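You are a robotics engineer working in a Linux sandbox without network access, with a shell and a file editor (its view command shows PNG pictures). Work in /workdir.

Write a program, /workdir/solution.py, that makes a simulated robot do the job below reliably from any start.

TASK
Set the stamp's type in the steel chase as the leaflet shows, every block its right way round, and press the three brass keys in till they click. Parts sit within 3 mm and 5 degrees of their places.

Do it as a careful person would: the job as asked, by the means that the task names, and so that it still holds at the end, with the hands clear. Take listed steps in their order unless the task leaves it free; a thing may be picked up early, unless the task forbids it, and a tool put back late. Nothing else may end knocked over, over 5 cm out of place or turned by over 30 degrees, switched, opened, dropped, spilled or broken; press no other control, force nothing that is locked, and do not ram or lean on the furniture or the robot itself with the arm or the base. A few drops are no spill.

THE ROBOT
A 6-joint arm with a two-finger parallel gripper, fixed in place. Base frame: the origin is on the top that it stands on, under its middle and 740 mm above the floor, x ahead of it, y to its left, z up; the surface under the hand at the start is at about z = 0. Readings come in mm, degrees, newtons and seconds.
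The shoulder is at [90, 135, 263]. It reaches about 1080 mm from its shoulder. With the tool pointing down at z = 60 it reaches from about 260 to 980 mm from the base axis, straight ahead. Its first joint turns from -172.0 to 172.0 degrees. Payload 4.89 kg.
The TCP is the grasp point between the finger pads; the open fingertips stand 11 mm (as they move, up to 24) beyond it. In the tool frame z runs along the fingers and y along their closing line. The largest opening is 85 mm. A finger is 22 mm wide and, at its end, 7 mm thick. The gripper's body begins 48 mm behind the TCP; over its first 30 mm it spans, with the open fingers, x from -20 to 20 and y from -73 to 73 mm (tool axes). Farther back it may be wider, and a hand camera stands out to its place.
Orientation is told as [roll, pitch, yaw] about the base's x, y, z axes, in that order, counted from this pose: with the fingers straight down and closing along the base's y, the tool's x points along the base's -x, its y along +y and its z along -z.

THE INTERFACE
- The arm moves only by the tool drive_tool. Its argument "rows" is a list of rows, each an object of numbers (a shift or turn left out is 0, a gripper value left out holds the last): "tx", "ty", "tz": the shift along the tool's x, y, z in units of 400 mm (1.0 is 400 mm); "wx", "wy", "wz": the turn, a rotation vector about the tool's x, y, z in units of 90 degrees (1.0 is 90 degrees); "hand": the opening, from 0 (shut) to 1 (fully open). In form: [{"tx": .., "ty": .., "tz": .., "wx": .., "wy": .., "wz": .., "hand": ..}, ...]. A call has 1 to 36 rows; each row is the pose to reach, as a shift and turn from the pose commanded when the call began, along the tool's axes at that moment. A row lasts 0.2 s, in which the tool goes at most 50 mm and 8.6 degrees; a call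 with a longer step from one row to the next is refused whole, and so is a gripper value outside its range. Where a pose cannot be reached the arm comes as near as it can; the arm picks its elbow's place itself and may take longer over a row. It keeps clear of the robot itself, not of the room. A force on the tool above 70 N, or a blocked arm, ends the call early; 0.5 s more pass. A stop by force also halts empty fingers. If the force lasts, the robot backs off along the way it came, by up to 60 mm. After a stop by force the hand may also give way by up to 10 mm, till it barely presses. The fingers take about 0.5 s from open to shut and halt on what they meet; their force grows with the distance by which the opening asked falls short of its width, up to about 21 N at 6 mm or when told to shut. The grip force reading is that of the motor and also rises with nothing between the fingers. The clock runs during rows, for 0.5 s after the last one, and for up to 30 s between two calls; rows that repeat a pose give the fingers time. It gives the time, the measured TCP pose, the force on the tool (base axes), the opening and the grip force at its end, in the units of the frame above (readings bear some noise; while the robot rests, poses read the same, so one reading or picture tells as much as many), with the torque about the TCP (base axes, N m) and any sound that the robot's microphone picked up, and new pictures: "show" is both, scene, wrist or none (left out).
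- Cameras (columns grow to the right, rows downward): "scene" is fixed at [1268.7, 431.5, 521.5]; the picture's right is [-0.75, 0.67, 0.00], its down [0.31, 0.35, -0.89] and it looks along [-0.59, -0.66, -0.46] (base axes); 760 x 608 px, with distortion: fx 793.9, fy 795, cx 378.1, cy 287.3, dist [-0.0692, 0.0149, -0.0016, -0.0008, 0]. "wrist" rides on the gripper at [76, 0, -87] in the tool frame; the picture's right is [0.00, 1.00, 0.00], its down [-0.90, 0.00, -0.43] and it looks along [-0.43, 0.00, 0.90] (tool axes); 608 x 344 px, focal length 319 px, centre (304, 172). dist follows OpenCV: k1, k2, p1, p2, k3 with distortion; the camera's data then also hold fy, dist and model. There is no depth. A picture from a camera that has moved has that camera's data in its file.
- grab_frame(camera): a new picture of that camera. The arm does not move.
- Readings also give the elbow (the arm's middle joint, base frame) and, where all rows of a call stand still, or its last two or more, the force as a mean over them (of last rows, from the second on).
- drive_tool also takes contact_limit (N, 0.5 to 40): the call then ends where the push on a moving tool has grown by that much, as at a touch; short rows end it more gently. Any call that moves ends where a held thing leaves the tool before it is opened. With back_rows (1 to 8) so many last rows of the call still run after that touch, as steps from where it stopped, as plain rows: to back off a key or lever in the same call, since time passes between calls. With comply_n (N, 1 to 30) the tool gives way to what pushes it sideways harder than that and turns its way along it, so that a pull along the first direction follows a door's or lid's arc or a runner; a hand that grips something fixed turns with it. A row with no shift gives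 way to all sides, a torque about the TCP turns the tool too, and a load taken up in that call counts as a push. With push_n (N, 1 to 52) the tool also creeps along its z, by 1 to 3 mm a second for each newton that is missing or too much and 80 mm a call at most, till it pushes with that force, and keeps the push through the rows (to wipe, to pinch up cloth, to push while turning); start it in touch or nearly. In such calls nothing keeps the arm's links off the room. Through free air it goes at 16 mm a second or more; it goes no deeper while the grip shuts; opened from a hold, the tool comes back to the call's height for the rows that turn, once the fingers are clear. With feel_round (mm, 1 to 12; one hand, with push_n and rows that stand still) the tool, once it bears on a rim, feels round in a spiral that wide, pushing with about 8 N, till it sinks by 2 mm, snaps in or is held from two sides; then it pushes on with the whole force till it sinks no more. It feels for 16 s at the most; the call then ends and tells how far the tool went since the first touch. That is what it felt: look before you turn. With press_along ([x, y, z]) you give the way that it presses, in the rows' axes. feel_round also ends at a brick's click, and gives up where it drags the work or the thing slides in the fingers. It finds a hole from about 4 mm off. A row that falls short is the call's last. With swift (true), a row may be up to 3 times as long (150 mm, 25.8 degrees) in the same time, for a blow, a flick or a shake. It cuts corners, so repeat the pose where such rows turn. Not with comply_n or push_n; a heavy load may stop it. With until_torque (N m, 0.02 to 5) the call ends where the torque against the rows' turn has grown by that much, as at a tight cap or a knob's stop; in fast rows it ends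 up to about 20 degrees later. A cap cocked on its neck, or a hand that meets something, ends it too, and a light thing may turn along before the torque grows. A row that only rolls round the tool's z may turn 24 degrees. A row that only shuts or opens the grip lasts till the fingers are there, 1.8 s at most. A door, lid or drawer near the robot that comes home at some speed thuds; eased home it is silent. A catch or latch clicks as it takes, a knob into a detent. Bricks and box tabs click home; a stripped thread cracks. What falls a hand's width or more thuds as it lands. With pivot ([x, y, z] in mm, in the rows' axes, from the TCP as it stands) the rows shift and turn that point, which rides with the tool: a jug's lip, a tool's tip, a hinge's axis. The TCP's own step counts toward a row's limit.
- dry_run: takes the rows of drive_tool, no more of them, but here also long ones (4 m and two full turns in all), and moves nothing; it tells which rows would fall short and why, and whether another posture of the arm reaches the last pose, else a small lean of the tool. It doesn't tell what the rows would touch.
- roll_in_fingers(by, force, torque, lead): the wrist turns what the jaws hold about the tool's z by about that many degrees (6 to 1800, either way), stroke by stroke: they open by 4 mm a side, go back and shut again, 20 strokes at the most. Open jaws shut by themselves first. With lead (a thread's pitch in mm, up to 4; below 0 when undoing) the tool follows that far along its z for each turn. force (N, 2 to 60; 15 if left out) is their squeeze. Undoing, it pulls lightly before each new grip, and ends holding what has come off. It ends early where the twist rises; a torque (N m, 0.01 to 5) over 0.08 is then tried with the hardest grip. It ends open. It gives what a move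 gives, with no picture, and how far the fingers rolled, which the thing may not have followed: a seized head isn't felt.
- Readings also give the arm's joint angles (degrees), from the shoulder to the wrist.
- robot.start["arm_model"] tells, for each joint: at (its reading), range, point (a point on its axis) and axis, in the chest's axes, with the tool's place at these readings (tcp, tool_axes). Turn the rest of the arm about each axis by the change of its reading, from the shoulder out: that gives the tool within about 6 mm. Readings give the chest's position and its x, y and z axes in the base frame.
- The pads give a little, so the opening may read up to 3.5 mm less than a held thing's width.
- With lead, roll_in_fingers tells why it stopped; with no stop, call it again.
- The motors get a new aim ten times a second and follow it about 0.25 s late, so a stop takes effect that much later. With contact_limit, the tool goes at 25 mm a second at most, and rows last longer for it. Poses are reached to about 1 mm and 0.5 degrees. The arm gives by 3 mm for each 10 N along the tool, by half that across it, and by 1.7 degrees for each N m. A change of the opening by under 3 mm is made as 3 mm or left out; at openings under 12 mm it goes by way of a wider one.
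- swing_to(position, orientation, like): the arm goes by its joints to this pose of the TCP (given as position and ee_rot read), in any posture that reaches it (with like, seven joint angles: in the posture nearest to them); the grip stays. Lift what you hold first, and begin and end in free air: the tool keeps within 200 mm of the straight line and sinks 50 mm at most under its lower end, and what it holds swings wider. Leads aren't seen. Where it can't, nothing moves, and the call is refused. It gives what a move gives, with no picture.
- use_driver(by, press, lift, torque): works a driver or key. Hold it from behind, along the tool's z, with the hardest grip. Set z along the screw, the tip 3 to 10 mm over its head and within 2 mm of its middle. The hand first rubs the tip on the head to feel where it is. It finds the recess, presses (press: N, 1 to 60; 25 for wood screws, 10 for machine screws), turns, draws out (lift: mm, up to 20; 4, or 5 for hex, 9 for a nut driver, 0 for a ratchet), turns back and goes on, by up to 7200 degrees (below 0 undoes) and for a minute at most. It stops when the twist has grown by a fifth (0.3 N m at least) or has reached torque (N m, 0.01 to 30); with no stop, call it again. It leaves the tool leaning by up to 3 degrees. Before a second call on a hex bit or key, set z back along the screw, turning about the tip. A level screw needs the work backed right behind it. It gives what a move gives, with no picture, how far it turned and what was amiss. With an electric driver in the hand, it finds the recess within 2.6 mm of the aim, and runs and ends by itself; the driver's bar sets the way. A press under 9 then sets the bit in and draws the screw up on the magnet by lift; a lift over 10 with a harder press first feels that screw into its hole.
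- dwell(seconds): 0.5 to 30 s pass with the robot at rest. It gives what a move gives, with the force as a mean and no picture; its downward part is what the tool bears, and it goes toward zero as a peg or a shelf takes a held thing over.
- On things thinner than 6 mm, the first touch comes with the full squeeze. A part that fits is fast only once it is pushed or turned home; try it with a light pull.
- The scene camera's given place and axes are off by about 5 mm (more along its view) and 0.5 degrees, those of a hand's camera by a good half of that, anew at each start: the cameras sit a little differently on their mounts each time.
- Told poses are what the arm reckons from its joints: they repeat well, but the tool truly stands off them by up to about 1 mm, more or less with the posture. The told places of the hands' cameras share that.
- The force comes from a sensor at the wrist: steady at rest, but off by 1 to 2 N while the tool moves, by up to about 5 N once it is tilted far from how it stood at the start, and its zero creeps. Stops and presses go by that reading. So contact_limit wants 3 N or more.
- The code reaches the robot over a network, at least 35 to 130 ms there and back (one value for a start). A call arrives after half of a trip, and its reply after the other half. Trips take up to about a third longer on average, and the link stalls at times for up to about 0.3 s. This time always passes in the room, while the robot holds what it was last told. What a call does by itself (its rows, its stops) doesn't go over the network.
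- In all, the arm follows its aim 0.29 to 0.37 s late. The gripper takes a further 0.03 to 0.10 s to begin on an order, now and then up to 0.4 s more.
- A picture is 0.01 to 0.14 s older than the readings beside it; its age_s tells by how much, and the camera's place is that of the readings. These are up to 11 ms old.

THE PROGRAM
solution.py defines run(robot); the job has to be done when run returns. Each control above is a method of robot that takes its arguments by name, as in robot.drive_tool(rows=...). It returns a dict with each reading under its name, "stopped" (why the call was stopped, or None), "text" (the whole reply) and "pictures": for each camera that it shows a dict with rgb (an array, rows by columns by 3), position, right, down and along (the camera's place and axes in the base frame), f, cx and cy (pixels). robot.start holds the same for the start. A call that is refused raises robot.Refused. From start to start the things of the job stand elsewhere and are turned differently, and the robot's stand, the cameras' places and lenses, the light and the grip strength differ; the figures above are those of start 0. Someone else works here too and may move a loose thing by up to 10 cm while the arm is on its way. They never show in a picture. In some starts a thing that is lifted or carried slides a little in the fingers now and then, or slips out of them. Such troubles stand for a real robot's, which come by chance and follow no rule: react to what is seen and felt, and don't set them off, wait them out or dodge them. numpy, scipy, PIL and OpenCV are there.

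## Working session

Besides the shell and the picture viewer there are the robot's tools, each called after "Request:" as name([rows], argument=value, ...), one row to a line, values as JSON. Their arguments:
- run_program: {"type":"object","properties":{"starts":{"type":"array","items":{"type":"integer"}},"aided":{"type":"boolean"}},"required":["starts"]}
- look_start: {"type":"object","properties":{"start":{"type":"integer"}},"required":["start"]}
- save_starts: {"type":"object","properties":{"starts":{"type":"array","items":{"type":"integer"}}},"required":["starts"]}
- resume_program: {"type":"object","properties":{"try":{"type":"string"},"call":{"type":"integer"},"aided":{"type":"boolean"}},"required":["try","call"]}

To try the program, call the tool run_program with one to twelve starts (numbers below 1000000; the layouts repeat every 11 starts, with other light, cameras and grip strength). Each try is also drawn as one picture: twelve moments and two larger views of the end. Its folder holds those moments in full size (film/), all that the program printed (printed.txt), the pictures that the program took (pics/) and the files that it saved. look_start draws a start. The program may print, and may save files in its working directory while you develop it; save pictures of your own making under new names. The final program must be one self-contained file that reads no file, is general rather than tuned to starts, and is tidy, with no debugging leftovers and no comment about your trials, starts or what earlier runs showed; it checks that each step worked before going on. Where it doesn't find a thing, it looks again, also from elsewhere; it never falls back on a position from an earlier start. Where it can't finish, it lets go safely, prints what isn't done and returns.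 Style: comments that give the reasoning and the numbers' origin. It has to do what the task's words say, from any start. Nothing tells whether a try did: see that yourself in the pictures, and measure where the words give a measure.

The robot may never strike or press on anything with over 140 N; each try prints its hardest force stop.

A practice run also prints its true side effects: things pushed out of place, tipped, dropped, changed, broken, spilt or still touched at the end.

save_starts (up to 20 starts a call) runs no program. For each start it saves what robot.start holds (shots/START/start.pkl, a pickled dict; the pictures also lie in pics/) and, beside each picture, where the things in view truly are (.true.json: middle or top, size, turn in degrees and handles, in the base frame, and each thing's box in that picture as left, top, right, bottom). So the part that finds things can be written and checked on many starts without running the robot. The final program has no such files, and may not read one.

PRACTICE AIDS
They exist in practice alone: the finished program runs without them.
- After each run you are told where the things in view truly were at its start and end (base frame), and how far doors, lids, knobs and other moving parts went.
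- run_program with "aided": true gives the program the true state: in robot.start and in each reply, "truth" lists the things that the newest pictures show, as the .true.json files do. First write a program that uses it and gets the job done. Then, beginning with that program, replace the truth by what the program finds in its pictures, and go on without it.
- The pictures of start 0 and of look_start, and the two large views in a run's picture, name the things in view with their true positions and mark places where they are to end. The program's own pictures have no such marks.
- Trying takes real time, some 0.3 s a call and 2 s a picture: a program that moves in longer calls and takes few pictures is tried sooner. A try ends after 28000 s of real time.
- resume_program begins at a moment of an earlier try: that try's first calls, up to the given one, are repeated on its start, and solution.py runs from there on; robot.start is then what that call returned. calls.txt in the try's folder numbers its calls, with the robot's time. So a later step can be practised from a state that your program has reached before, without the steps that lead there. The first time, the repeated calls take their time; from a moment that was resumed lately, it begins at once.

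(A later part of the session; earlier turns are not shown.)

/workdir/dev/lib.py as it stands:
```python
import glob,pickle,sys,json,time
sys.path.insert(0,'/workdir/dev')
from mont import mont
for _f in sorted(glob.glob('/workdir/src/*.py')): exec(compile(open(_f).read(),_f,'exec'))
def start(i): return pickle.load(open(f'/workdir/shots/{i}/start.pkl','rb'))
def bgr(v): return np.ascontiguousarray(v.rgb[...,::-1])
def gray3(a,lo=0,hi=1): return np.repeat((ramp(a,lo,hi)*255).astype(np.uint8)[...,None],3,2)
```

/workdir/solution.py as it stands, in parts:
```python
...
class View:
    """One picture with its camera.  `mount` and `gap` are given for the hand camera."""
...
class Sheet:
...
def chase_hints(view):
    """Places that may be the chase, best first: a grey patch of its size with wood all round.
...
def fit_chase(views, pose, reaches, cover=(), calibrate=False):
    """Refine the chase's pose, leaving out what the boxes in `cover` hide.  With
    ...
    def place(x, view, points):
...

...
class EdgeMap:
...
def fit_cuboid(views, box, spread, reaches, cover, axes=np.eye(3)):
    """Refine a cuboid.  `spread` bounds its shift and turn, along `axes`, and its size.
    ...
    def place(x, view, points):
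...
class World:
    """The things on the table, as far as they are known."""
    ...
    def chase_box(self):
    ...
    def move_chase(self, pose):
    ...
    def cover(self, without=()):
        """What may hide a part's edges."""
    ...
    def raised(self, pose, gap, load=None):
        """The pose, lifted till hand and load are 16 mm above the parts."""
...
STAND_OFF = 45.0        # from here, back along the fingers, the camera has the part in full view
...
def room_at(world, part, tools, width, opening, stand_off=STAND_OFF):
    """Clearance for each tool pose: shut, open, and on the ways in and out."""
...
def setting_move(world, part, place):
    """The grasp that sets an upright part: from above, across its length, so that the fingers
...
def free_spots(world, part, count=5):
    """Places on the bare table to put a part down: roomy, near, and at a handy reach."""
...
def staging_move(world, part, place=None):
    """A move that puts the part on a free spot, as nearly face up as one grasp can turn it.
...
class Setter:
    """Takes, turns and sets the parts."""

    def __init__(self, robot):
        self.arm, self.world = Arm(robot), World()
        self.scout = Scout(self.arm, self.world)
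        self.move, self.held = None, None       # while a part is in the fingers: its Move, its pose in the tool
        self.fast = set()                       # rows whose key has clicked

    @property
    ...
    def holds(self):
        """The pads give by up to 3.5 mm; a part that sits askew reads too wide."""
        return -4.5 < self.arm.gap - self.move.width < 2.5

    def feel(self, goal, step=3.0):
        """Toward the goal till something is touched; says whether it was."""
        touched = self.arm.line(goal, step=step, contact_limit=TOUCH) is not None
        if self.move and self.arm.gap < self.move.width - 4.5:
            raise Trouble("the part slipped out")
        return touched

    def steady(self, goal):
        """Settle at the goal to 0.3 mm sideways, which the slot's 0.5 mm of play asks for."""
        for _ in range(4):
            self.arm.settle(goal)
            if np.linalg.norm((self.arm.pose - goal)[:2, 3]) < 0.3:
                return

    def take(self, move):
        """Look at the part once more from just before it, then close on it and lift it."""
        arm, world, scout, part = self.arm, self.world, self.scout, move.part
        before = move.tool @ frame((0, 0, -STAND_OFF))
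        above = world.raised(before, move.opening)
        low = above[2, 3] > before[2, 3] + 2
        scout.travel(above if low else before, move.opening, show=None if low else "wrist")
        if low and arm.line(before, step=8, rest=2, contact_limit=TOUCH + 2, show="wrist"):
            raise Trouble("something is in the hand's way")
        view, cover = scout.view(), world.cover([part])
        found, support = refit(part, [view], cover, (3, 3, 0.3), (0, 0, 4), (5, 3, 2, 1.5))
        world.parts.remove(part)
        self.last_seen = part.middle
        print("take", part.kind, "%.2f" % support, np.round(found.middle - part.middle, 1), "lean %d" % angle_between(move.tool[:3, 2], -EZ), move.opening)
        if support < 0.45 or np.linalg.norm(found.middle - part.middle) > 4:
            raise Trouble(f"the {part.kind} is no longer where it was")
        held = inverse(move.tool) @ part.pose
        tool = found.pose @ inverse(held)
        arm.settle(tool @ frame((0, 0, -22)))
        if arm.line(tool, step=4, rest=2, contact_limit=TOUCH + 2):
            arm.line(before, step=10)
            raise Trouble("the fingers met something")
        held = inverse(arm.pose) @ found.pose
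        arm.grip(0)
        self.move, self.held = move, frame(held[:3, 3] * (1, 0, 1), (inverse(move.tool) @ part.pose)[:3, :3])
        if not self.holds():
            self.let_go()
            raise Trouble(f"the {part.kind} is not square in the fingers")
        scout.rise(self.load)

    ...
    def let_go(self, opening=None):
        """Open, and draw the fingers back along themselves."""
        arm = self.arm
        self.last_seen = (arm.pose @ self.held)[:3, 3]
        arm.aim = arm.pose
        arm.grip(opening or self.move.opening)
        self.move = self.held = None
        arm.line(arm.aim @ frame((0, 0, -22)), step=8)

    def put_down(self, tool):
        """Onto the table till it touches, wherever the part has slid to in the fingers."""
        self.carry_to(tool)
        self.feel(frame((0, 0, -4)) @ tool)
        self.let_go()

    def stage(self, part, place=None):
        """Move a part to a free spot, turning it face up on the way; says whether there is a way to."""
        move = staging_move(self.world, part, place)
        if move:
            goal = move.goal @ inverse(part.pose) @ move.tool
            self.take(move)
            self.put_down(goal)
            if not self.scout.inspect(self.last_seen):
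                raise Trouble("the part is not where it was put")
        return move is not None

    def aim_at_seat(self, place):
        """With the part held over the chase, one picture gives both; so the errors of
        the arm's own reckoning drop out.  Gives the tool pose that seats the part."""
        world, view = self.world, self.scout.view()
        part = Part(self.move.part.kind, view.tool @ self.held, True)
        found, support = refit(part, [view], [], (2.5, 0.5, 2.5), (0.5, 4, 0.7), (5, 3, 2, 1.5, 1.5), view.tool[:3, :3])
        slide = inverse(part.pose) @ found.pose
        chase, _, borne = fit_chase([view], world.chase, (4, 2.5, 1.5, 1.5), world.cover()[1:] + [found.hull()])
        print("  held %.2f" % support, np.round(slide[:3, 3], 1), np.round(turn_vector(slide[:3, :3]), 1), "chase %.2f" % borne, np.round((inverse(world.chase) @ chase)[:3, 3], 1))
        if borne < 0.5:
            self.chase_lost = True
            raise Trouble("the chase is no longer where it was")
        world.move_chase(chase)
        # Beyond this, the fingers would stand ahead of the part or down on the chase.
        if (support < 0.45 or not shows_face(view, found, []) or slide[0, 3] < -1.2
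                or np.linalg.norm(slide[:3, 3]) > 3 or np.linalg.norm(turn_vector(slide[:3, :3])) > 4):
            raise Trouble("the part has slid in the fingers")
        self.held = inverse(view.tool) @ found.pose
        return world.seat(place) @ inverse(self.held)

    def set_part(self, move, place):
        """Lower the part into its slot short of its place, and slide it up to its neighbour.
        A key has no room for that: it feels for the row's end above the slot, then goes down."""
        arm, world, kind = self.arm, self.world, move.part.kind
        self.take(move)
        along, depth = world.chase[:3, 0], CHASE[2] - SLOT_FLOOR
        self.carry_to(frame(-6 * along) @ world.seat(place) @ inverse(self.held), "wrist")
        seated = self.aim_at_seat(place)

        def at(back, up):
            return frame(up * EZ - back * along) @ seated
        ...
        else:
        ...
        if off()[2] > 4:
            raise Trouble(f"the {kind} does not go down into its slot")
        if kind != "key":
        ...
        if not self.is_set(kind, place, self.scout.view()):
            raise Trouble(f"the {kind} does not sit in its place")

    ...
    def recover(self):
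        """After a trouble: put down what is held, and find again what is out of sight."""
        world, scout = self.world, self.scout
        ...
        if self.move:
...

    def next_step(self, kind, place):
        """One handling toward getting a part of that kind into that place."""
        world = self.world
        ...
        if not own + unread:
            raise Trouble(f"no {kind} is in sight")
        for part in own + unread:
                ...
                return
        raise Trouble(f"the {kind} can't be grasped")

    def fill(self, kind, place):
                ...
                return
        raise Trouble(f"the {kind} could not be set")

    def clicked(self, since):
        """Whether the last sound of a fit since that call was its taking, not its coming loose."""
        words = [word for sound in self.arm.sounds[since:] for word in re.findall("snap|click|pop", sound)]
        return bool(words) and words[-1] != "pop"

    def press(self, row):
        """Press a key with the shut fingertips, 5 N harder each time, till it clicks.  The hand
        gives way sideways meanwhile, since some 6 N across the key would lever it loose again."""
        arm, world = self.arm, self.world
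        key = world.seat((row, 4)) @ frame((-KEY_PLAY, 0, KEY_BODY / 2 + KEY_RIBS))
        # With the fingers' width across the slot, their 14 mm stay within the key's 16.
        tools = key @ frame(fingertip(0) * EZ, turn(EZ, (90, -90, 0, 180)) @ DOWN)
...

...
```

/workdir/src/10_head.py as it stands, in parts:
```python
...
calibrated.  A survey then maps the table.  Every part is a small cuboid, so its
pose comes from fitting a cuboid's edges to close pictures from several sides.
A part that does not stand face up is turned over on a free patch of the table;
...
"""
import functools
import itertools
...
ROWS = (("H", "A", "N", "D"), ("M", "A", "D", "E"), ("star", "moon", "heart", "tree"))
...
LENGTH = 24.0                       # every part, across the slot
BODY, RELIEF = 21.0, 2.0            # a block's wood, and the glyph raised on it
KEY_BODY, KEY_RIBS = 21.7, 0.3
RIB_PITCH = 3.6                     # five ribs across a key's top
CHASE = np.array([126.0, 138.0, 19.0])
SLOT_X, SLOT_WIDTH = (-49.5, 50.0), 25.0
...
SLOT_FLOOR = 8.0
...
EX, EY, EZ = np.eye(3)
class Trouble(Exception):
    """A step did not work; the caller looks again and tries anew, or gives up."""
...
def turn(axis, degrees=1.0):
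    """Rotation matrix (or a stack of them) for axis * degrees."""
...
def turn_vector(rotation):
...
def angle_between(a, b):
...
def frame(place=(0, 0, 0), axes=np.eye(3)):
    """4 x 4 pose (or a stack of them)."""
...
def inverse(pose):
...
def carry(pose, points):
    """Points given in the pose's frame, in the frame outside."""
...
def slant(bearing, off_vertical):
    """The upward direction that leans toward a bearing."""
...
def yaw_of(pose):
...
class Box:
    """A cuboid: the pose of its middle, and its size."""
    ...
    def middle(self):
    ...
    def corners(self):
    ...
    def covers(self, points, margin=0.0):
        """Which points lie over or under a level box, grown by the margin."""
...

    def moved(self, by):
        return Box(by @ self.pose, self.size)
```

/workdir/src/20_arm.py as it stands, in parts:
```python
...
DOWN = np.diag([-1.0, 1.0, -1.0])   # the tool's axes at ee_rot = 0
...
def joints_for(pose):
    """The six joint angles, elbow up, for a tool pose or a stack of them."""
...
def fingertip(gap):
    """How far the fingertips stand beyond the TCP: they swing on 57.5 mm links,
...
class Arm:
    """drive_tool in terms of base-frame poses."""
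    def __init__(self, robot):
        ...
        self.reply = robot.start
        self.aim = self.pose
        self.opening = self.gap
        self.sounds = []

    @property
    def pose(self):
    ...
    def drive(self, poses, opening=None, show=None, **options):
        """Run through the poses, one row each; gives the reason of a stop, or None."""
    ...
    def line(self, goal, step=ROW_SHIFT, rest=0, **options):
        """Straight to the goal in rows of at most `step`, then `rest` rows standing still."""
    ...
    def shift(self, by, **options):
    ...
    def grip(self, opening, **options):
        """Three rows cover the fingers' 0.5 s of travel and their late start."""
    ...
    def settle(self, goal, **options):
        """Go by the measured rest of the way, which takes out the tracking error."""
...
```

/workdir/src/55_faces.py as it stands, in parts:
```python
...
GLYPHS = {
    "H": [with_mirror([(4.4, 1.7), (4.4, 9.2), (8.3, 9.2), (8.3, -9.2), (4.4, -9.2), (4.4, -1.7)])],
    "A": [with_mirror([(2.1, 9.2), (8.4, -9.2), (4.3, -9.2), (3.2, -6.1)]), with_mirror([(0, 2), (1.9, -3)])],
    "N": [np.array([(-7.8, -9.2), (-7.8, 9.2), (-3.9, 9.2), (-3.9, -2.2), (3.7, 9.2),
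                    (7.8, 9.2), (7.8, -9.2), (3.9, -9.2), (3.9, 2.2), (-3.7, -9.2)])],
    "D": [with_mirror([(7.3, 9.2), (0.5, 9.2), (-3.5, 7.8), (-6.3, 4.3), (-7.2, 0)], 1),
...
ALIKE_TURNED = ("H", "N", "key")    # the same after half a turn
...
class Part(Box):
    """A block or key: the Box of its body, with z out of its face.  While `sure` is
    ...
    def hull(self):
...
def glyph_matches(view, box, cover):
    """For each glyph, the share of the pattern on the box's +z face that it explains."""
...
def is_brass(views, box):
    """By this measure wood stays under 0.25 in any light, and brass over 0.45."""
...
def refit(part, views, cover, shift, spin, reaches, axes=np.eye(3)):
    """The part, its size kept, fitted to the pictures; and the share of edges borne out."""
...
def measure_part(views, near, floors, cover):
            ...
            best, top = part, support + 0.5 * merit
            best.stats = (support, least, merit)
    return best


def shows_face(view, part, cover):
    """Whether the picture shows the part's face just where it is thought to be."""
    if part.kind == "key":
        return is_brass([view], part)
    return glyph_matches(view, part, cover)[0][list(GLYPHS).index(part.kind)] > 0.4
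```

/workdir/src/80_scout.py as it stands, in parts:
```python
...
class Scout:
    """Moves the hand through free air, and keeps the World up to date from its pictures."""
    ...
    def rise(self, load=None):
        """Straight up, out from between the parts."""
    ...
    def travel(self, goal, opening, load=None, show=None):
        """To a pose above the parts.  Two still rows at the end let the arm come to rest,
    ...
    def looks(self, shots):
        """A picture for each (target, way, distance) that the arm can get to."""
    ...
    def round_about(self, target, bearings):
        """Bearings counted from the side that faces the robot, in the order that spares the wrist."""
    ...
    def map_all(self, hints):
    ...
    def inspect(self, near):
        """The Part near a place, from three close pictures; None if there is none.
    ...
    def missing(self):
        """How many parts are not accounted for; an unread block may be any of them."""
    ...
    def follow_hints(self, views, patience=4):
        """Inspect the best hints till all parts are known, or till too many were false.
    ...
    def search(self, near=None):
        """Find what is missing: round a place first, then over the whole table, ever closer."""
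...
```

View /workdir/v/a.png

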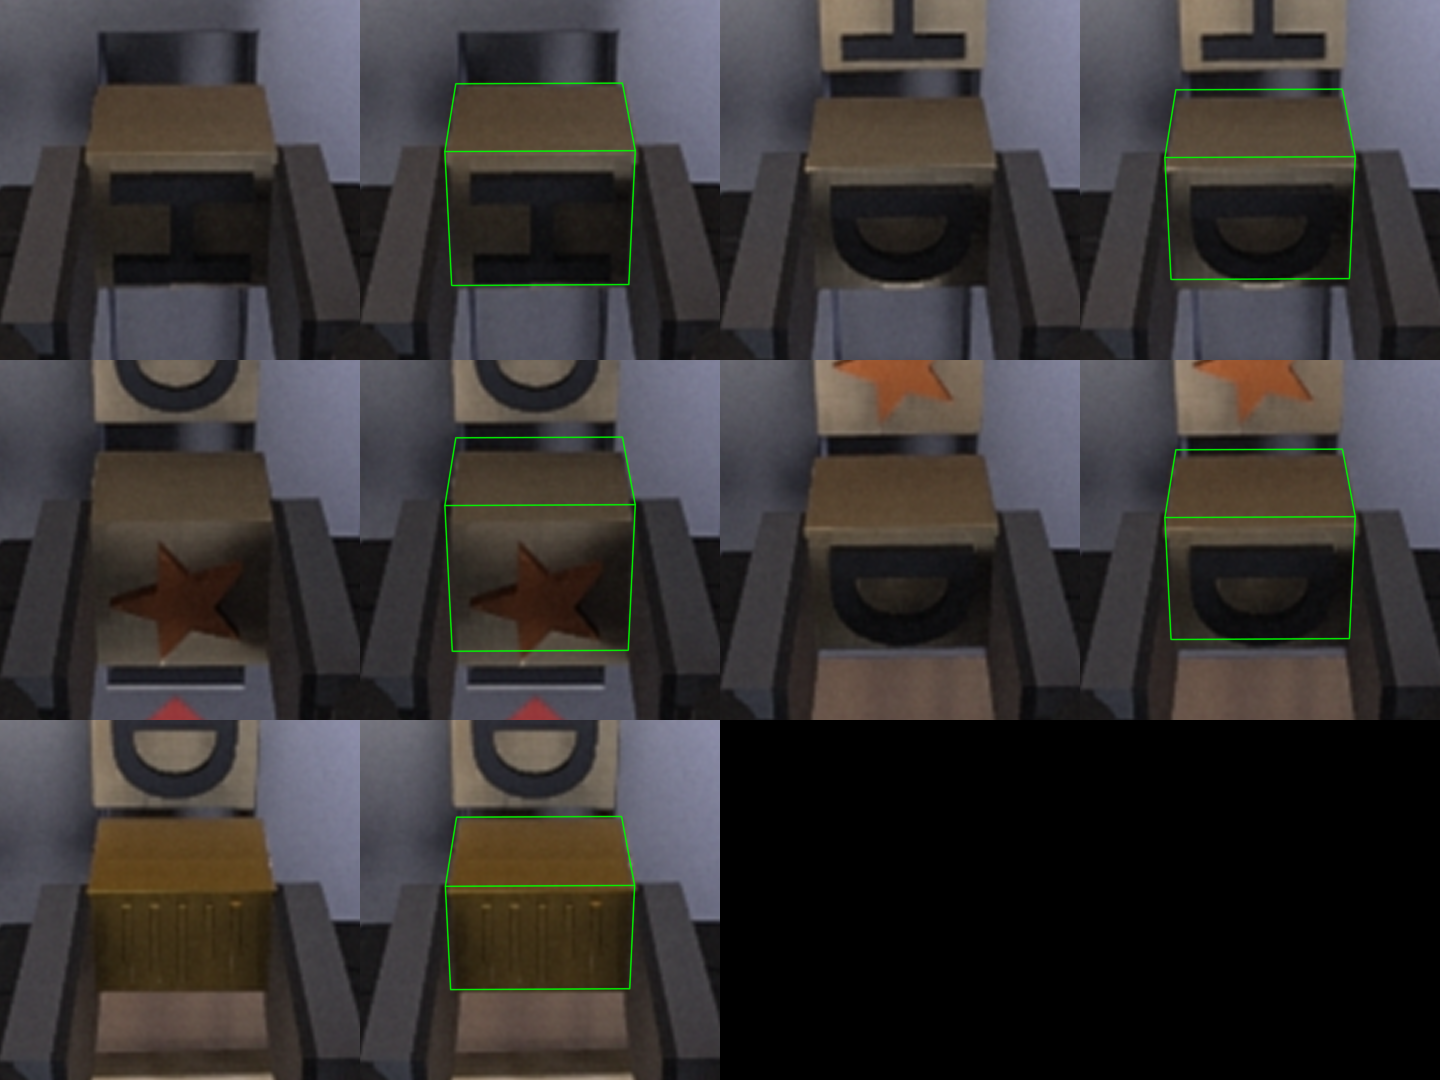

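```bash
cd /workdir && cat > dev/build.sh <<'E'
#!/bin/bash
# build.sh          : dev build (keeps #DBG lines, notes go to debug.txt in the run folder)
# build.sh final    : strips #DBG lines
# build.sh FILE     : dev build + extra file appended
cd /workdir
if [ "$1" = final ]; then cat src/*.py | grep -v '#DBG' | python3 -c "import sys;print(sys.stdin.read().rstrip())" > solution.py
else cat src/*.py dev/dbg.py $1 > solution.py; fi
python3 -m py_compile solution.py && wc -l solution.py
E
cat > dev/dbg.py <<'E'


import time as _time
np.set_printoptions(suppress=True, precision=1, linewidth=200)
_S = dict(calls=0, pics=0, reply=None, t0=_time.time())
def _f(a):
    if isinstance(a, (float, np.floating)): return "%.2f" % a
    if isinstance(a, (tuple, list)): return "(" + " ".join(map(_f, a)) + ")"
    return str(a)
def note(*args):
    with open("debug.txt", "a") as f:
        f.write("c%d p%d %ds " % (_S["calls"], _S["pics"], _time.time() - _S["t0"]) + " ".join(map(_f, args)) + "\n")
def truth_near(pose):
    T = (_S["reply"] or {}).get("truth") or []
    T = [t for t in T if "centre" in t and np.linalg.norm(np.array(t["centre"]) - pose[:3, 3]) < 15]
    return [(t["name"], carry(inverse(pose), t["centre"]), round((t["yaw"] - yaw_of(pose) + 180) % 360 - 180), t.get("tilt")) for t in T]
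class _Spy:
    def __init__(self, robot): self.r = robot; self.start = robot.start; self.Refused = robot.Refused
    def drive_tool(self, **k):
        r = self.r.drive_tool(**k); _S["calls"] += 1; _S["reply"] = r
        if k.get("show"): _S["pics"] += 1
        if r.get("heard"): note("   heard", r["heard"])
        if r["stopped"] and "contact_limit" not in k: note("   STOP", r["stopped"][:150])
        return r
_run = run
def run(robot):
    _run(_Spy(robot))
E
sed -i 's/^for _f in sorted/def note(*a): pass\nfor _f in sorted/' dev/lib.py
python3 - <<'E'
import re
def sub(f,a,b,n=1):
    s=open(f).read(); assert s.count(a)>=1,(f,a); open(f,'w').write(s.replace(a,b) if n==0 else s.replace(a,b,n))
sub('src/10_head.py','''
    def moved(self, by):
        return Box(by @ self.pose, self.size)
''','')
sub('src/10_head.py','''KEY_BODY, KEY_RIBS = 21.7, 0.3
''','''KEY_BODY, KEY_RIBS = 21.7, 0.3
CHAMFER = 2.0                       # round every part's foot
''')
sub('src/55_faces.py','''            best.stats = (support, least, merit)
''','''            best.stats = (support, least, merit)  #DBG
''')
sub('src/55_faces.py','''def shows_face(view, part, cover):
    """Whether the picture shows the part's face just where it is thought to be."""
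    if part.kind == "key":
        return is_brass([view], part)
    return glyph_matches(view, part, cover)[0][list(GLYPHS).index(part.kind)] > 0.4
''','''def shows_face(view, part, cover):
    """Whether the picture shows the part's face there, and that way round.
    The right glyph explains over half of the pattern, and more than any other."""
    if part.kind == "key":
        return is_brass([view], part)
    matches = glyph_matches(view, part, cover)[0]
    note("    face", part.kind, matches[list(GLYPHS).index(part.kind)], np.sort(matches)[-2])  #DBG
    return list(GLYPHS)[matches.argmax()] == part.kind and matches.max() > 0.35


def has_slid(view, part):
    """Whether a held part is off the pose in which it was taken.  Its face lies in the fingers'
    shadow, so only its edges tell; and they don't tell how far off it is along the line of sight.
    What passes here, up to about 2 mm and 5 degrees, is made up for by touch."""
    body = Box(part.pose @ frame((0, 0, CHAMFER / 2)), part.size - CHAMFER * EZ)
    spread = (0.4, 0.3, 0.4, 0.3, 1.0, 0.3, 1e-3, 1e-3, 1e-3)
    found, support = fit_cuboid([view], body, spread, (4, 3, 2, 1.5, 1.5), [], view.tool[:3, :3])
    slide = inverse(body.pose) @ found.pose
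    note("  held", support, slide[:3, 3], turn_vector(slide[:3, :3]), truth_near(part.hull().pose))  #DBG
    return support < 0.55 or np.linalg.norm(slide[:3, 3]) > 2.5 or np.linalg.norm(turn_vector(slide[:3, :3])) > 5
''')
s=open('src/80_scout.py').read()
s=re.sub(r'        print\("inspect".*\n','''        note("inspect", near, part and (part.kind, part.sure, part.middle, part.pose[2, 2], part.stats), len(views))  #DBG\n''',s)
open('src/80_scout.py','w').write(s)
sub('src/20_arm.py','''                self.aim = self.pose
                return self.reply["stopped"] or "fell short"
''','''                self.aim = self.pose
                if "left the tool" in str(self.reply["stopped"]):
                    raise Trouble("the part slipped out")
                return self.reply["stopped"] or "fell short"
''')
E
cat > src/90_job.py <<'E'
# ---------------------------------------------------------------- handling
TOUCH = 4.0             # N; contact_limit wants 3 or more
TRIES = 16              # handlings of parts for one place, before giving up
KEY_PLAY = 0.7          # a key has 1.5 mm of play in its row, and a chamfer to find the rest
SLOT_DEPTH = CHASE[2] - SLOT_FLOOR
# Where a part comes down, as (short of its place, sideways): the later ones are for a
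# neighbour that has shifted and for a rim that is caught.  The key's own 17.5 mm are always free.
APPROACHES = ((6.0, 0.0), (14.0, 0.0), (14.0, 0.8), (14.0, -0.8))


class Setter:
    """Takes, turns and sets the parts."""

    def __init__(self, robot):
        self.arm, self.world = Arm(robot), World()
        self.scout = Scout(self.arm, self.world)
        self.move, self.held = None, None       # while a part is in the fingers: its Move, its pose in the tool
        self.last_seen = None                   # where a part was that has been lost sight of
        self.chase_lost = False
        self.fast = set()                       # rows whose key has clicked

    @property
    def load(self):
        return Part(self.move.part.kind, self.held, True).hull()

    def holds(self):
        """The pads give by up to 3.5 mm; a part that sits askew reads too wide."""
        return -4.5 < self.arm.gap - self.move.width < 2.5

    def feel(self, goal, step=3.0):
        """Toward the goal till something is touched; says whether it was."""
        return self.arm.line(goal, step=step, contact_limit=TOUCH) is not None

    def steady(self, goal):
        """Settle at the goal to 0.3 mm sideways, which the slot's 0.5 mm of play asks for."""
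        for _ in range(4):
            self.arm.settle(goal)
            if np.linalg.norm((self.arm.pose - goal)[:2, 3]) < 0.3:
                return

    def take(self, move):
        """Look at the part once more from just before it, then close on it and lift it."""
        arm, world, scout, part = self.arm, self.world, self.scout, move.part
        before = move.tool @ frame((0, 0, -STAND_OFF))
        above = world.raised(before, move.opening)
        low = above[2, 3] > before[2, 3] + 2
        scout.travel(above if low else before, move.opening, show=None if low else "wrist")
        world.parts.remove(part)
        self.last_seen = part.middle
        if low and arm.line(before, step=8, rest=2, contact_limit=TOUCH + 2, show="wrist"):
            raise Trouble("something is in the hand's way")
        found, support = refit(part, [scout.view()], world.cover(), (3, 3, 0.3), (0, 0, 4), (5, 3, 2, 1.5))
        note("take", part.kind, support, found.middle - part.middle, "lean %d" % angle_between(move.tool[:3, 2], -EZ), move.width, move.opening)  #DBG
        if support < 0.45 or np.linalg.norm(found.middle - part.middle) > 4:
            raise Trouble(f"the {part.kind} is no longer where it was")
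        planned = inverse(move.tool) @ part.pose
        tool = found.pose @ inverse(planned)
        arm.settle(tool @ frame((0, 0, -22)))
        if arm.line(tool, step=4, rest=2, contact_limit=TOUCH + 2):
            arm.line(before, step=10)
            raise Trouble("the fingers met something")
        # The pads centre the part between them and turn it square.
        held = frame((inverse(arm.pose) @ found.pose)[:3, 3] * (1, 0, 1), planned[:3, :3])
        arm.grip(0)
        self.move, self.held = move, held
        if not self.holds():
            self.let_go()
            raise Trouble(f"the {part.kind} is not square in the fingers")
        scout.rise(self.load)

    def carry_to(self, tool, show=None):
        self.scout.travel(self.world.raised(tool, self.move.width, self.load), 0, self.load, show)
        if not self.holds():
            raise Trouble("the part has turned in the fingers or slipped out")

    def let_go(self, opening=None):
        """Open, and draw the fingers back along themselves."""
        arm = self.arm
        self.last_seen = (arm.pose @ self.held)[:3, 3]
        arm.aim = arm.pose
        arm.grip(opening or max(self.move.opening, arm.gap + 6))
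        self.move = self.held = None
        arm.line(arm.aim @ frame((0, 0, -22)), step=8)

    def put_down(self, tool):
        """Onto the table till it touches, wherever the part has slid to in the fingers."""
        self.scout.travel(self.world.raised(tool, self.move.width, self.load), 0, self.load)
        self.feel(frame((0, 0, -4)) @ tool)
        self.let_go()

    def put_aside(self):
        """Put what is held on a free spot, as it hangs."""
        self.scout.rise(self.load)
        tool = self.arm.pose
        part = Part(self.move.part.kind, tool @ self.held, True)
        foot = np.array([*part.middle[:2], part.hull().corners()[:, 2].min()])
        for spot in free_spots(self.world, part):
            tools = frame(spot, turn(EZ, np.arange(0, 360, 15))) @ frame(-foot) @ tool
            room = room_at(self.world, part, frame((0, 0, 3)) @ tools, self.move.width, self.move.opening, 25)
            if np.any(room > 0):
                swing = np.abs(joints_for(tools) - joints_for(tool))[:, 1:].sum(1)
                return self.put_down(tools[np.argmin(swing + 1e4 * (room <= 0))])
        raise Trouble("there is no free spot for the part")

    def stage(self, part, place=None):
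        """Move a part to a free spot, turning it face up on the way; says whether there is a way to."""
        move = staging_move(self.world, part, place)
        if move:
            goal = move.goal @ inverse(part.pose) @ move.tool
            self.take(move)
            self.put_down(goal)
            if not self.scout.inspect(self.last_seen):
                raise Trouble("the part is not where it was put")
        note("staged", part.kind, move is not None)  #DBG
        return move is not None

    def aim_at_seat(self, place):
        """With the part held over the chase, one picture gives both; so the errors of
        the arm's own reckoning drop out.  Gives the tool pose that seats the part."""
        world, view = self.world, self.scout.view()
        part = Part(self.move.part.kind, view.tool @ self.held, True)
        chase, _, support = fit_chase([view], world.chase, (4, 2.5, 1.5, 1.5), world.cover()[1:] + [part.hull()])
        note("  chase", support, (inverse(world.chase) @ chase)[:3, 3], yaw_of(inverse(world.chase) @ chase))  #DBG
        if support < 0.5:
            self.chase_lost = True
            raise Trouble("the chase is no longer where it was")
        world.move_chase(chase)
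        if has_slid(view, part):
            raise Trouble("the part has slid in the fingers")
        return world.seat(place) @ inverse(self.held)

    def set_part(self, move, place):
        """Lower the part into its slot short of its place, and slide it up to its neighbour.
        A key has no room for that: it feels for the row's end above the slot, then goes down."""
        arm, world, kind = self.arm, self.world, move.part.kind
        self.take(move)
        self.carry_to(frame(-APPROACHES[0][0] * world.chase[:3, 0]) @ world.seat(place) @ inverse(self.held), "wrist")
        seated, axes = self.aim_at_seat(place), world.chase[:3, :3]

        def at(x, y, z):
            return frame(axes @ (x, y, z)) @ seated

        def off():
            return (arm.pose - seated)[:3, 3] @ axes

        for short, side in APPROACHES:
            self.steady(at(-short, side, BODY + RELIEF + 3))
            if kind != "key":
                self.feel(at(-short, side, -4))
            elif not self.feel(at(-short, side, SLOT_DEPTH + 3), 4):
                self.feel(at(3, side, SLOT_DEPTH + 3), 1)
                note("  row end", off())  #DBG
                self.steady(at(np.clip(off()[0], -2, 2) - KEY_PLAY, side, SLOT_DEPTH + 3))
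                self.feel(frame((0, 0, -SLOT_DEPTH - 6)) @ arm.aim, 2)
            note("  down", off())  #DBG
            if off()[2] < SLOT_DEPTH / 2:
                break
            arm.line(at(*off()[:2], BODY + RELIEF + 3), step=8)
        else:
            raise Trouble(f"the {kind} does not go down into its slot")
        if kind != "key":
            arm.settle(frame((0, 0, 0.8)) @ arm.pose)
            self.feel(frame((short + 5) * axes[:, 0]) @ arm.aim, 1.2)
            note("  slid", off())  #DBG
        self.let_go(LENGTH + 6)
        arm.shift((0, 0, STAND_OFF - 22), rest=2, show="wrist")
        seat = Part(kind, world.seat(place), True)
        if not self.sits(seat, self.scout.view()):
            raise Trouble(f"the {kind} does not sit in its place")
        world.placed[place] = seat

    def sits(self, seat, view):
        """Whether the picture shows that part there, well within the task's 3 mm."""
        found, support = refit(seat, [view], self.world.cover([seat]), (1.5, 0.5, 0.5), (0, 0, 1), (3, 2, 1.5))
        note("  sits", seat.kind, support, (inverse(seat.pose) @ found.pose)[:3, 3], truth_near(seat.hull().pose))  #DBG
        return support > 0.3 and np.linalg.norm(found.middle - seat.middle) < 2.2 and shows_face(view, found, [])

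    def recover(self):
        """After a trouble: put down what is held, and find again what is out of sight."""
        world, scout = self.world, self.scout
        if self.move and self.arm.gap < min(self.move.width - 4.5, 12):
            self.last_seen = (self.arm.pose @ self.held)[:3, 3]
            self.move = self.held = None
        if self.move:
            self.put_aside()
        if self.chase_lost:
            scout.map_all([world.chase[:3, 3]])
            self.chase_lost = False
        if scout.missing() and self.last_seen is not None:
            scout.inspect(self.last_seen)
        scout.search(self.last_seen)

    def next_step(self, kind, place):
        """One handling toward getting a part of that kind into that place."""
        world = self.world
        own = [part for part in world.parts if part.kind == kind]
        for part in own:
            miss = inverse(world.seat(place)) @ part.pose
            half_turn = kind in ALIKE_TURNED and miss[0, 0] < 0
            if part.sure and part.upright and (miss[0, 0] > 0 or half_turn) and np.linalg.norm(miss[:3, 3]) < 2.2:
                world.parts.remove(part)
                world.placed[place] = Part(kind, world.seat(place), True)
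                return
        for part in world.parts:
            if world.chase_box.covers(part.middle) and self.stage(part):
                return
        unread = [part for part in world.parts if not part.sure and part.kind not in (kind, "key") and kind != "key"]
        own.sort(key=lambda part: (not part.sure, np.linalg.norm(part.middle - world.chase[:3, 3])))
        for part in own:
            move = setting_move(world, part, place)
            if move:
                return self.set_part(move, place)
        if not own + unread:
            raise Trouble(f"no {kind} is in sight")
        for part in own + unread:
            if self.stage(part, place):
                return
        # Hemmed in: clear away the nearest other part, to it or to its place.
        spots = [part.middle for part in own + unread] + [world.seat(place)[:3, 3]]
        others = {part: np.linalg.norm(spots - part.middle, axis=1).min() for part in world.parts if part not in own + unread}
        for part in sorted(others, key=others.get):
            if others[part] < 70 and self.stage(part):
                return
        raise Trouble(f"the {kind} can't be grasped")

    def fill(self, kind, place):
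        troubled = False
        for _ in range(TRIES):
            try:
                if troubled:
                    self.recover()
                troubled = False
                self.next_step(kind, place)
            except Trouble as trouble:
                print(f"Row {place[0] + 1}, {kind}: {trouble}.")
                note("TROUBLE", kind, trouble)  #DBG
                troubled = True
            if place in self.world.placed:
                return
        raise Trouble(f"the {kind} could not be set")

    def clicked(self, since):
        """Whether the last sound of a fit since that call was its taking, not its coming loose."""
        words = [word for sound in self.arm.sounds[since:] for word in re.findall("snap|click|pop", sound)]
        return bool(words) and words[-1] != "pop"

    def press(self, row):
        """Press a key with the shut fingertips, 5 N harder each time, till it clicks.  The hand
        gives way sideways meanwhile, since some 6 N across the key would lever it loose again."""
        arm, world = self.arm, self.world
        key = world.seat((row, 4)) @ frame((-KEY_PLAY, 0, KEY_BODY / 2 + KEY_RIBS))
        # With the fingers' width across the slot, their 14 mm stay within the key's 16.
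        tools = key @ frame(fingertip(0) * EZ, turn(EZ, (90, -90, 0, 180)) @ DOWN)
        room = room_at(world, world.placed[row, 4], frame((0, 0, 3)) @ tools, 0, 0, 25)
        swing = np.abs(joints_for(tools)[:, 5] - joints_for(arm.pose)[5])
        tool = tools[np.argmin(swing + (0, 0, 400, 400) + 1e4 * (room <= 0))]
        since = len(arm.sounds)
        self.scout.travel(world.raised(tool, 0), 0)
        self.steady(frame((0, 0, 7)) @ tool)
        self.feel(frame((0, 0, -3)) @ tool, 2)
        note("  touch", (inverse(key) @ arm.pose)[:3, 3] - fingertip(0) * EZ, room)  #DBG
        for force in range(7, 53, 5):
            if self.clicked(since):
                break
            arm.drive([arm.aim] * 6, push_n=force, comply_n=1)
            note("  press", force, arm.force, (inverse(key) @ arm.pose)[:3, 3] - fingertip(0) * EZ)  #DBG
        arm.aim = arm.pose
        arm.shift((0, 0, 30), step=5)
        return self.clicked(since)

    def lock(self, row):
        """Set a row's key and press it home.  One that won't click is taken out and set anew."""
        for _ in range(3):
            since = len(self.arm.sounds)
            self.fill("key", (row, 4))
            if self.clicked(since) or any(self.press(row) for _ in range(2)):
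                self.fast.add(row)
                return
            self.world.parts.append(self.world.placed.pop((row, 4)))
            if not self.stage(self.world.parts[-1]):
                break
        raise Trouble(f"the key of row {row + 1} does not click")

    def work(self, scene):
        scout, world = self.scout, self.world
        scout.follow_hints(scout.map_all(chase_hints(scene)))
        scout.search()
        for row, kinds in enumerate(ROWS):
            for index, kind in enumerate(kinds):
                self.fill(kind, (row, index))
        for row in range(len(ROWS)):
            self.lock(row)
        # A last look from two sides, since one may be in glare.
        top = carry(world.chase, CHASE[2] * EZ)
        views = scout.looks([(top, slant(b, 15), 200) for b in scout.round_about(top, (-60, 60))])
        world.placed = {place: seat for place, seat in world.placed.items()
                        if any(self.sits(seat, view) for view in views)}

    def stand_clear(self):
        """Put down what may still be held, on a free spot or else where it is, and lift the hand."""
        if self.move:
            try:
                self.put_aside()
            except Trouble:
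                with contextlib.suppress(Trouble):
                    self.feel(frame((0, 0, self.world.table - self.arm.pose[2, 3])) @ self.arm.pose)
                self.let_go()
        self.scout.rise()

    def undone(self):
        lacking = [f"{kind} in row {row + 1}" for row, kinds in enumerate(ROWS)
                   for index, kind in enumerate(kinds + ("key",)) if (row, index) not in self.world.placed]
        return lacking + [f"the click of row {row + 1}" for row in range(len(ROWS)) if row not in self.fast]


def run(robot):
    setter = Setter(robot)
    try:
        setter.work(View(robot.start["pictures"]["scene"]))
    except (Trouble, robot.Refused) as trouble:
        print(f"Stopped: {trouble}.")
    setter.stand_clear()
    undone = setter.undone()
    print("Not done: " + ", ".join(undone) + "." if undone else "All type is set and the three keys have clicked.")
E
sed -i 's/^import functools/import contextlib\nimport functools/' src/10_head.py
dev/build.sh
```

```text
1923 solution.py
```

Request:
run_program(starts=[0,3], aided=true)

```text
start 0: the program ran to its end; ended at 533 s after 195 calls; force stops 0; side effects: none; picture: runs/013_start0/film.png
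truly, at the start (base frame, mm): letter h block middle [712.0, -232.0, 12.0], turned -32.0 degrees; letter a block middle [1022.0, -77.0, 21.0], turned 26.0 degrees; letter n block middle [950.0, -214.0, 21.0], turned 82.0 degrees; letter d block middle [846.0, -111.0, 21.0], turned -19.0 degrees; letter m block middle [996.0, -153.0, 21.0], turned -88.0 degrees; letter a block middle [868.0, -217.0, 21.0], turned -174.0 degrees; letter d block middle [941.0, -82.0, 21.0], turned 78.0 degrees; letter e block middle [963.0, -349.0, 12.0], turned -40.0 degrees; star block middle [541.0, -137.0, 21.0], turned 175.0 degrees; moon block middle [572.0, -212.0, 21.0], turned -41.0 degrees; heart block middle [336.0, -141.0, 12.0], turned -129.0 degrees; tree block middle [577.0, -269.0, 12.0], turned -90.0 degrees; brass key middle [614.0, -122.0, 17.0], turned -38.0 degrees; brass key middle [518.0, -54.0, 17.0], turned 93.0 degrees; brass key middle [467.0, -96.0, 17.0], turned -27.0 degrees; ornament board middle [541.0, -137.0, 5.0], turned -179.0 degrees
truly, at the end (base frame, mm): letter h block middle [683.0, -167.0, 20.0], turned 0.0 degrees; letter a block middle [708.0, -123.0, 20.0], turned -180.0 degrees; letter n block middle [725.0, -167.0, 20.0], turned 0.0 degrees; letter d block middle [745.0, -167.0, 20.0], turned 180.0 degrees; letter m block middle [685.0, -123.0, 20.0], turned 180.0 degrees; letter a block middle [704.0, -167.0, 20.0], turned 180.0 degrees; letter d block middle [729.0, -123.0, 20.0], turned 180.0 degrees; letter e block middle [963.0, -349.0, 12.0], turned -40.0 degrees; star block middle [541.0, -137.0, 21.0], turned 175.0 degrees; moon block middle [572.0, -212.0, 21.0], turned -41.0 degrees; heart block middle [336.0, -141.0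, 12.0], turned -129.0 degrees; tree block middle [577.0, -269.0, 12.0], turned -90.0 degrees; brass key middle [614.0, -122.0, 17.0], turned -38.0 degrees; brass key middle [518.0, -54.0, 17.0], turned 93.0 degrees; brass key middle [467.0, -96.0, 17.0], turned -27.0 degrees; steel chase middle [722.0, -123.0, 10.0], turned 180.0 degrees
Row 2, E: the E can't be grasped.
Row 2, E: the E can't be grasped.
Row 2, E: the E can't be grasped.
Row 2, E: the E can't be grasped.
Row 2, E: the E can't be grasped.
Row 2, E: the E can't be grasped.
Row 2, E: the E can't be grasped.
Row 2, E: the E can't be grasped.
Row 2, E: the E can't be grasped.
Row 2, E: the E can't be grasped.
Row 2, E: the E can't be grasped.
Row 2, E: the E can't be grasped.
Row 2, E: the E can't be grasped.
Row 2, E: the E can't be grasped.
Row 2, E: the E can't be grasped.
Row 2, E: the E can't be grasped.
Stopped: the E could not be set.
Not done: key in row 1, E in row 2, key in row 2, star in row 3, moon in row 3, heart in row 3, tree in row 3, key in row 3, the click of row 1, the click of row 2, the click of row 3.

start 3: the program ran to its end; ended at 708 s after 228 calls; force stops 0; side effects: none; picture: runs/013_start3/film.png
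truly, at the start (base frame, mm): letter h block middle [466.0, -702.0, 21.0], turned -3.0 degrees; letter a block middle [665.0, -758.0, 21.0], turned -119.0 degrees; letter n block middle [461.0, -843.0, 12.0], turned -59.0 degrees; letter d block middle [547.0, -668.0, 21.0], turned 131.0 degrees; letter m block middle [595.0, -803.0, 21.0], turned -132.0 degrees; letter a block middle [385.0, -736.0, 11.0], turned 22.0 degrees; letter d block middle [593.0, -712.0, 21.0], turned -38.0 degrees; letter e block middle [560.0, -882.0, 21.0], turned 142.0 degrees; star block middle [250.0, -474.0, 21.0], turned 139.0 degrees; moon block middle [241.0, -630.0, 9.0], turned 38.0 degrees; heart block middle [151.0, -502.0, 21.0], turned -140.0 degrees; tree block middle [184.0, -527.0, 21.0], turned -41.0 degrees; brass key middle [341.0, -395.0, 11.0], turned 47.0 degrees; brass key middle [287.0, -422.0, 20.0], turned 145.0 degrees; brass key middle [264.0, -341.0, 12.0], turned 79.0 degrees; ornament board middle [250.0, -474.0, 5.0], turned 145.0 degrees
truly, at the end (base frame, mm): letter h block middle [365.0, -601.0, 20.0], turned -45.0 degrees; letter a block middle [380.0, -616.0, 20.0], turned 135.0 degrees; letter n block middle [395.0, -631.0, 20.0], turned 135.0 degrees; letter d block middle [409.0, -645.0, 20.0], turned 135.0 degrees; letter m block middle [397.0, -571.0, 20.0], turned 135.0 degrees; letter a block middle [333.0, -714.0, 11.0], turned -63.0 degrees; letter d block middle [593.0, -712.0, 21.0], turned -38.0 degrees; letter e block middle [560.0, -882.0, 21.0], turned 142.0 degrees; star block middle [250.0, -474.0, 21.0], turned 139.0 degrees; moon block middle [241.0, -630.0, 9.0], turned 38.0 degrees; heart block middle [491.0, -369.0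, 12.0], turned -90.0 degrees; tree block middle [581.0, -484.0, 12.0], turned 0.0 degrees; brass key middle [341.0, -395.0, 11.0], turned 47.0 degrees; brass key middle [264.0, -341.0, 12.0], turned 79.0 degrees; steel chase middle [424.0, -597.0, 10.0], turned 135.0 degrees; letter board middle [549.0, -759.0, 5.0], turned 136.0 degrees
Row 2, A: the A can't be grasped.
Row 2, A: the A can't be grasped.
Row 2, A: the A can't be grasped.
Row 2, A: the A can't be grasped.
Row 2, A: the A can't be grasped.
Row 2, A: the A can't be grasped.
Row 2, A: the A can't be grasped.
Row 2, A: the A can't be grasped.
Row 2, A: the A can't be grasped.
Row 2, A: the A can't be grasped.
Row 2, A: the A can't be grasped.
Row 2, A: the A can't be grasped.
Row 2, A: the A can't be grasped.
Row 2, A: the A can't be grasped.
Stopped: the A could not be set.
Not done: key in row 1, A in row 2, D in row 2, E in row 2, key in row 2, star in row 3, moon in row 3, heart in row 3, tree in row 3, key in row 3, the click of row 1, the click of row 2, the click of row 3.
```

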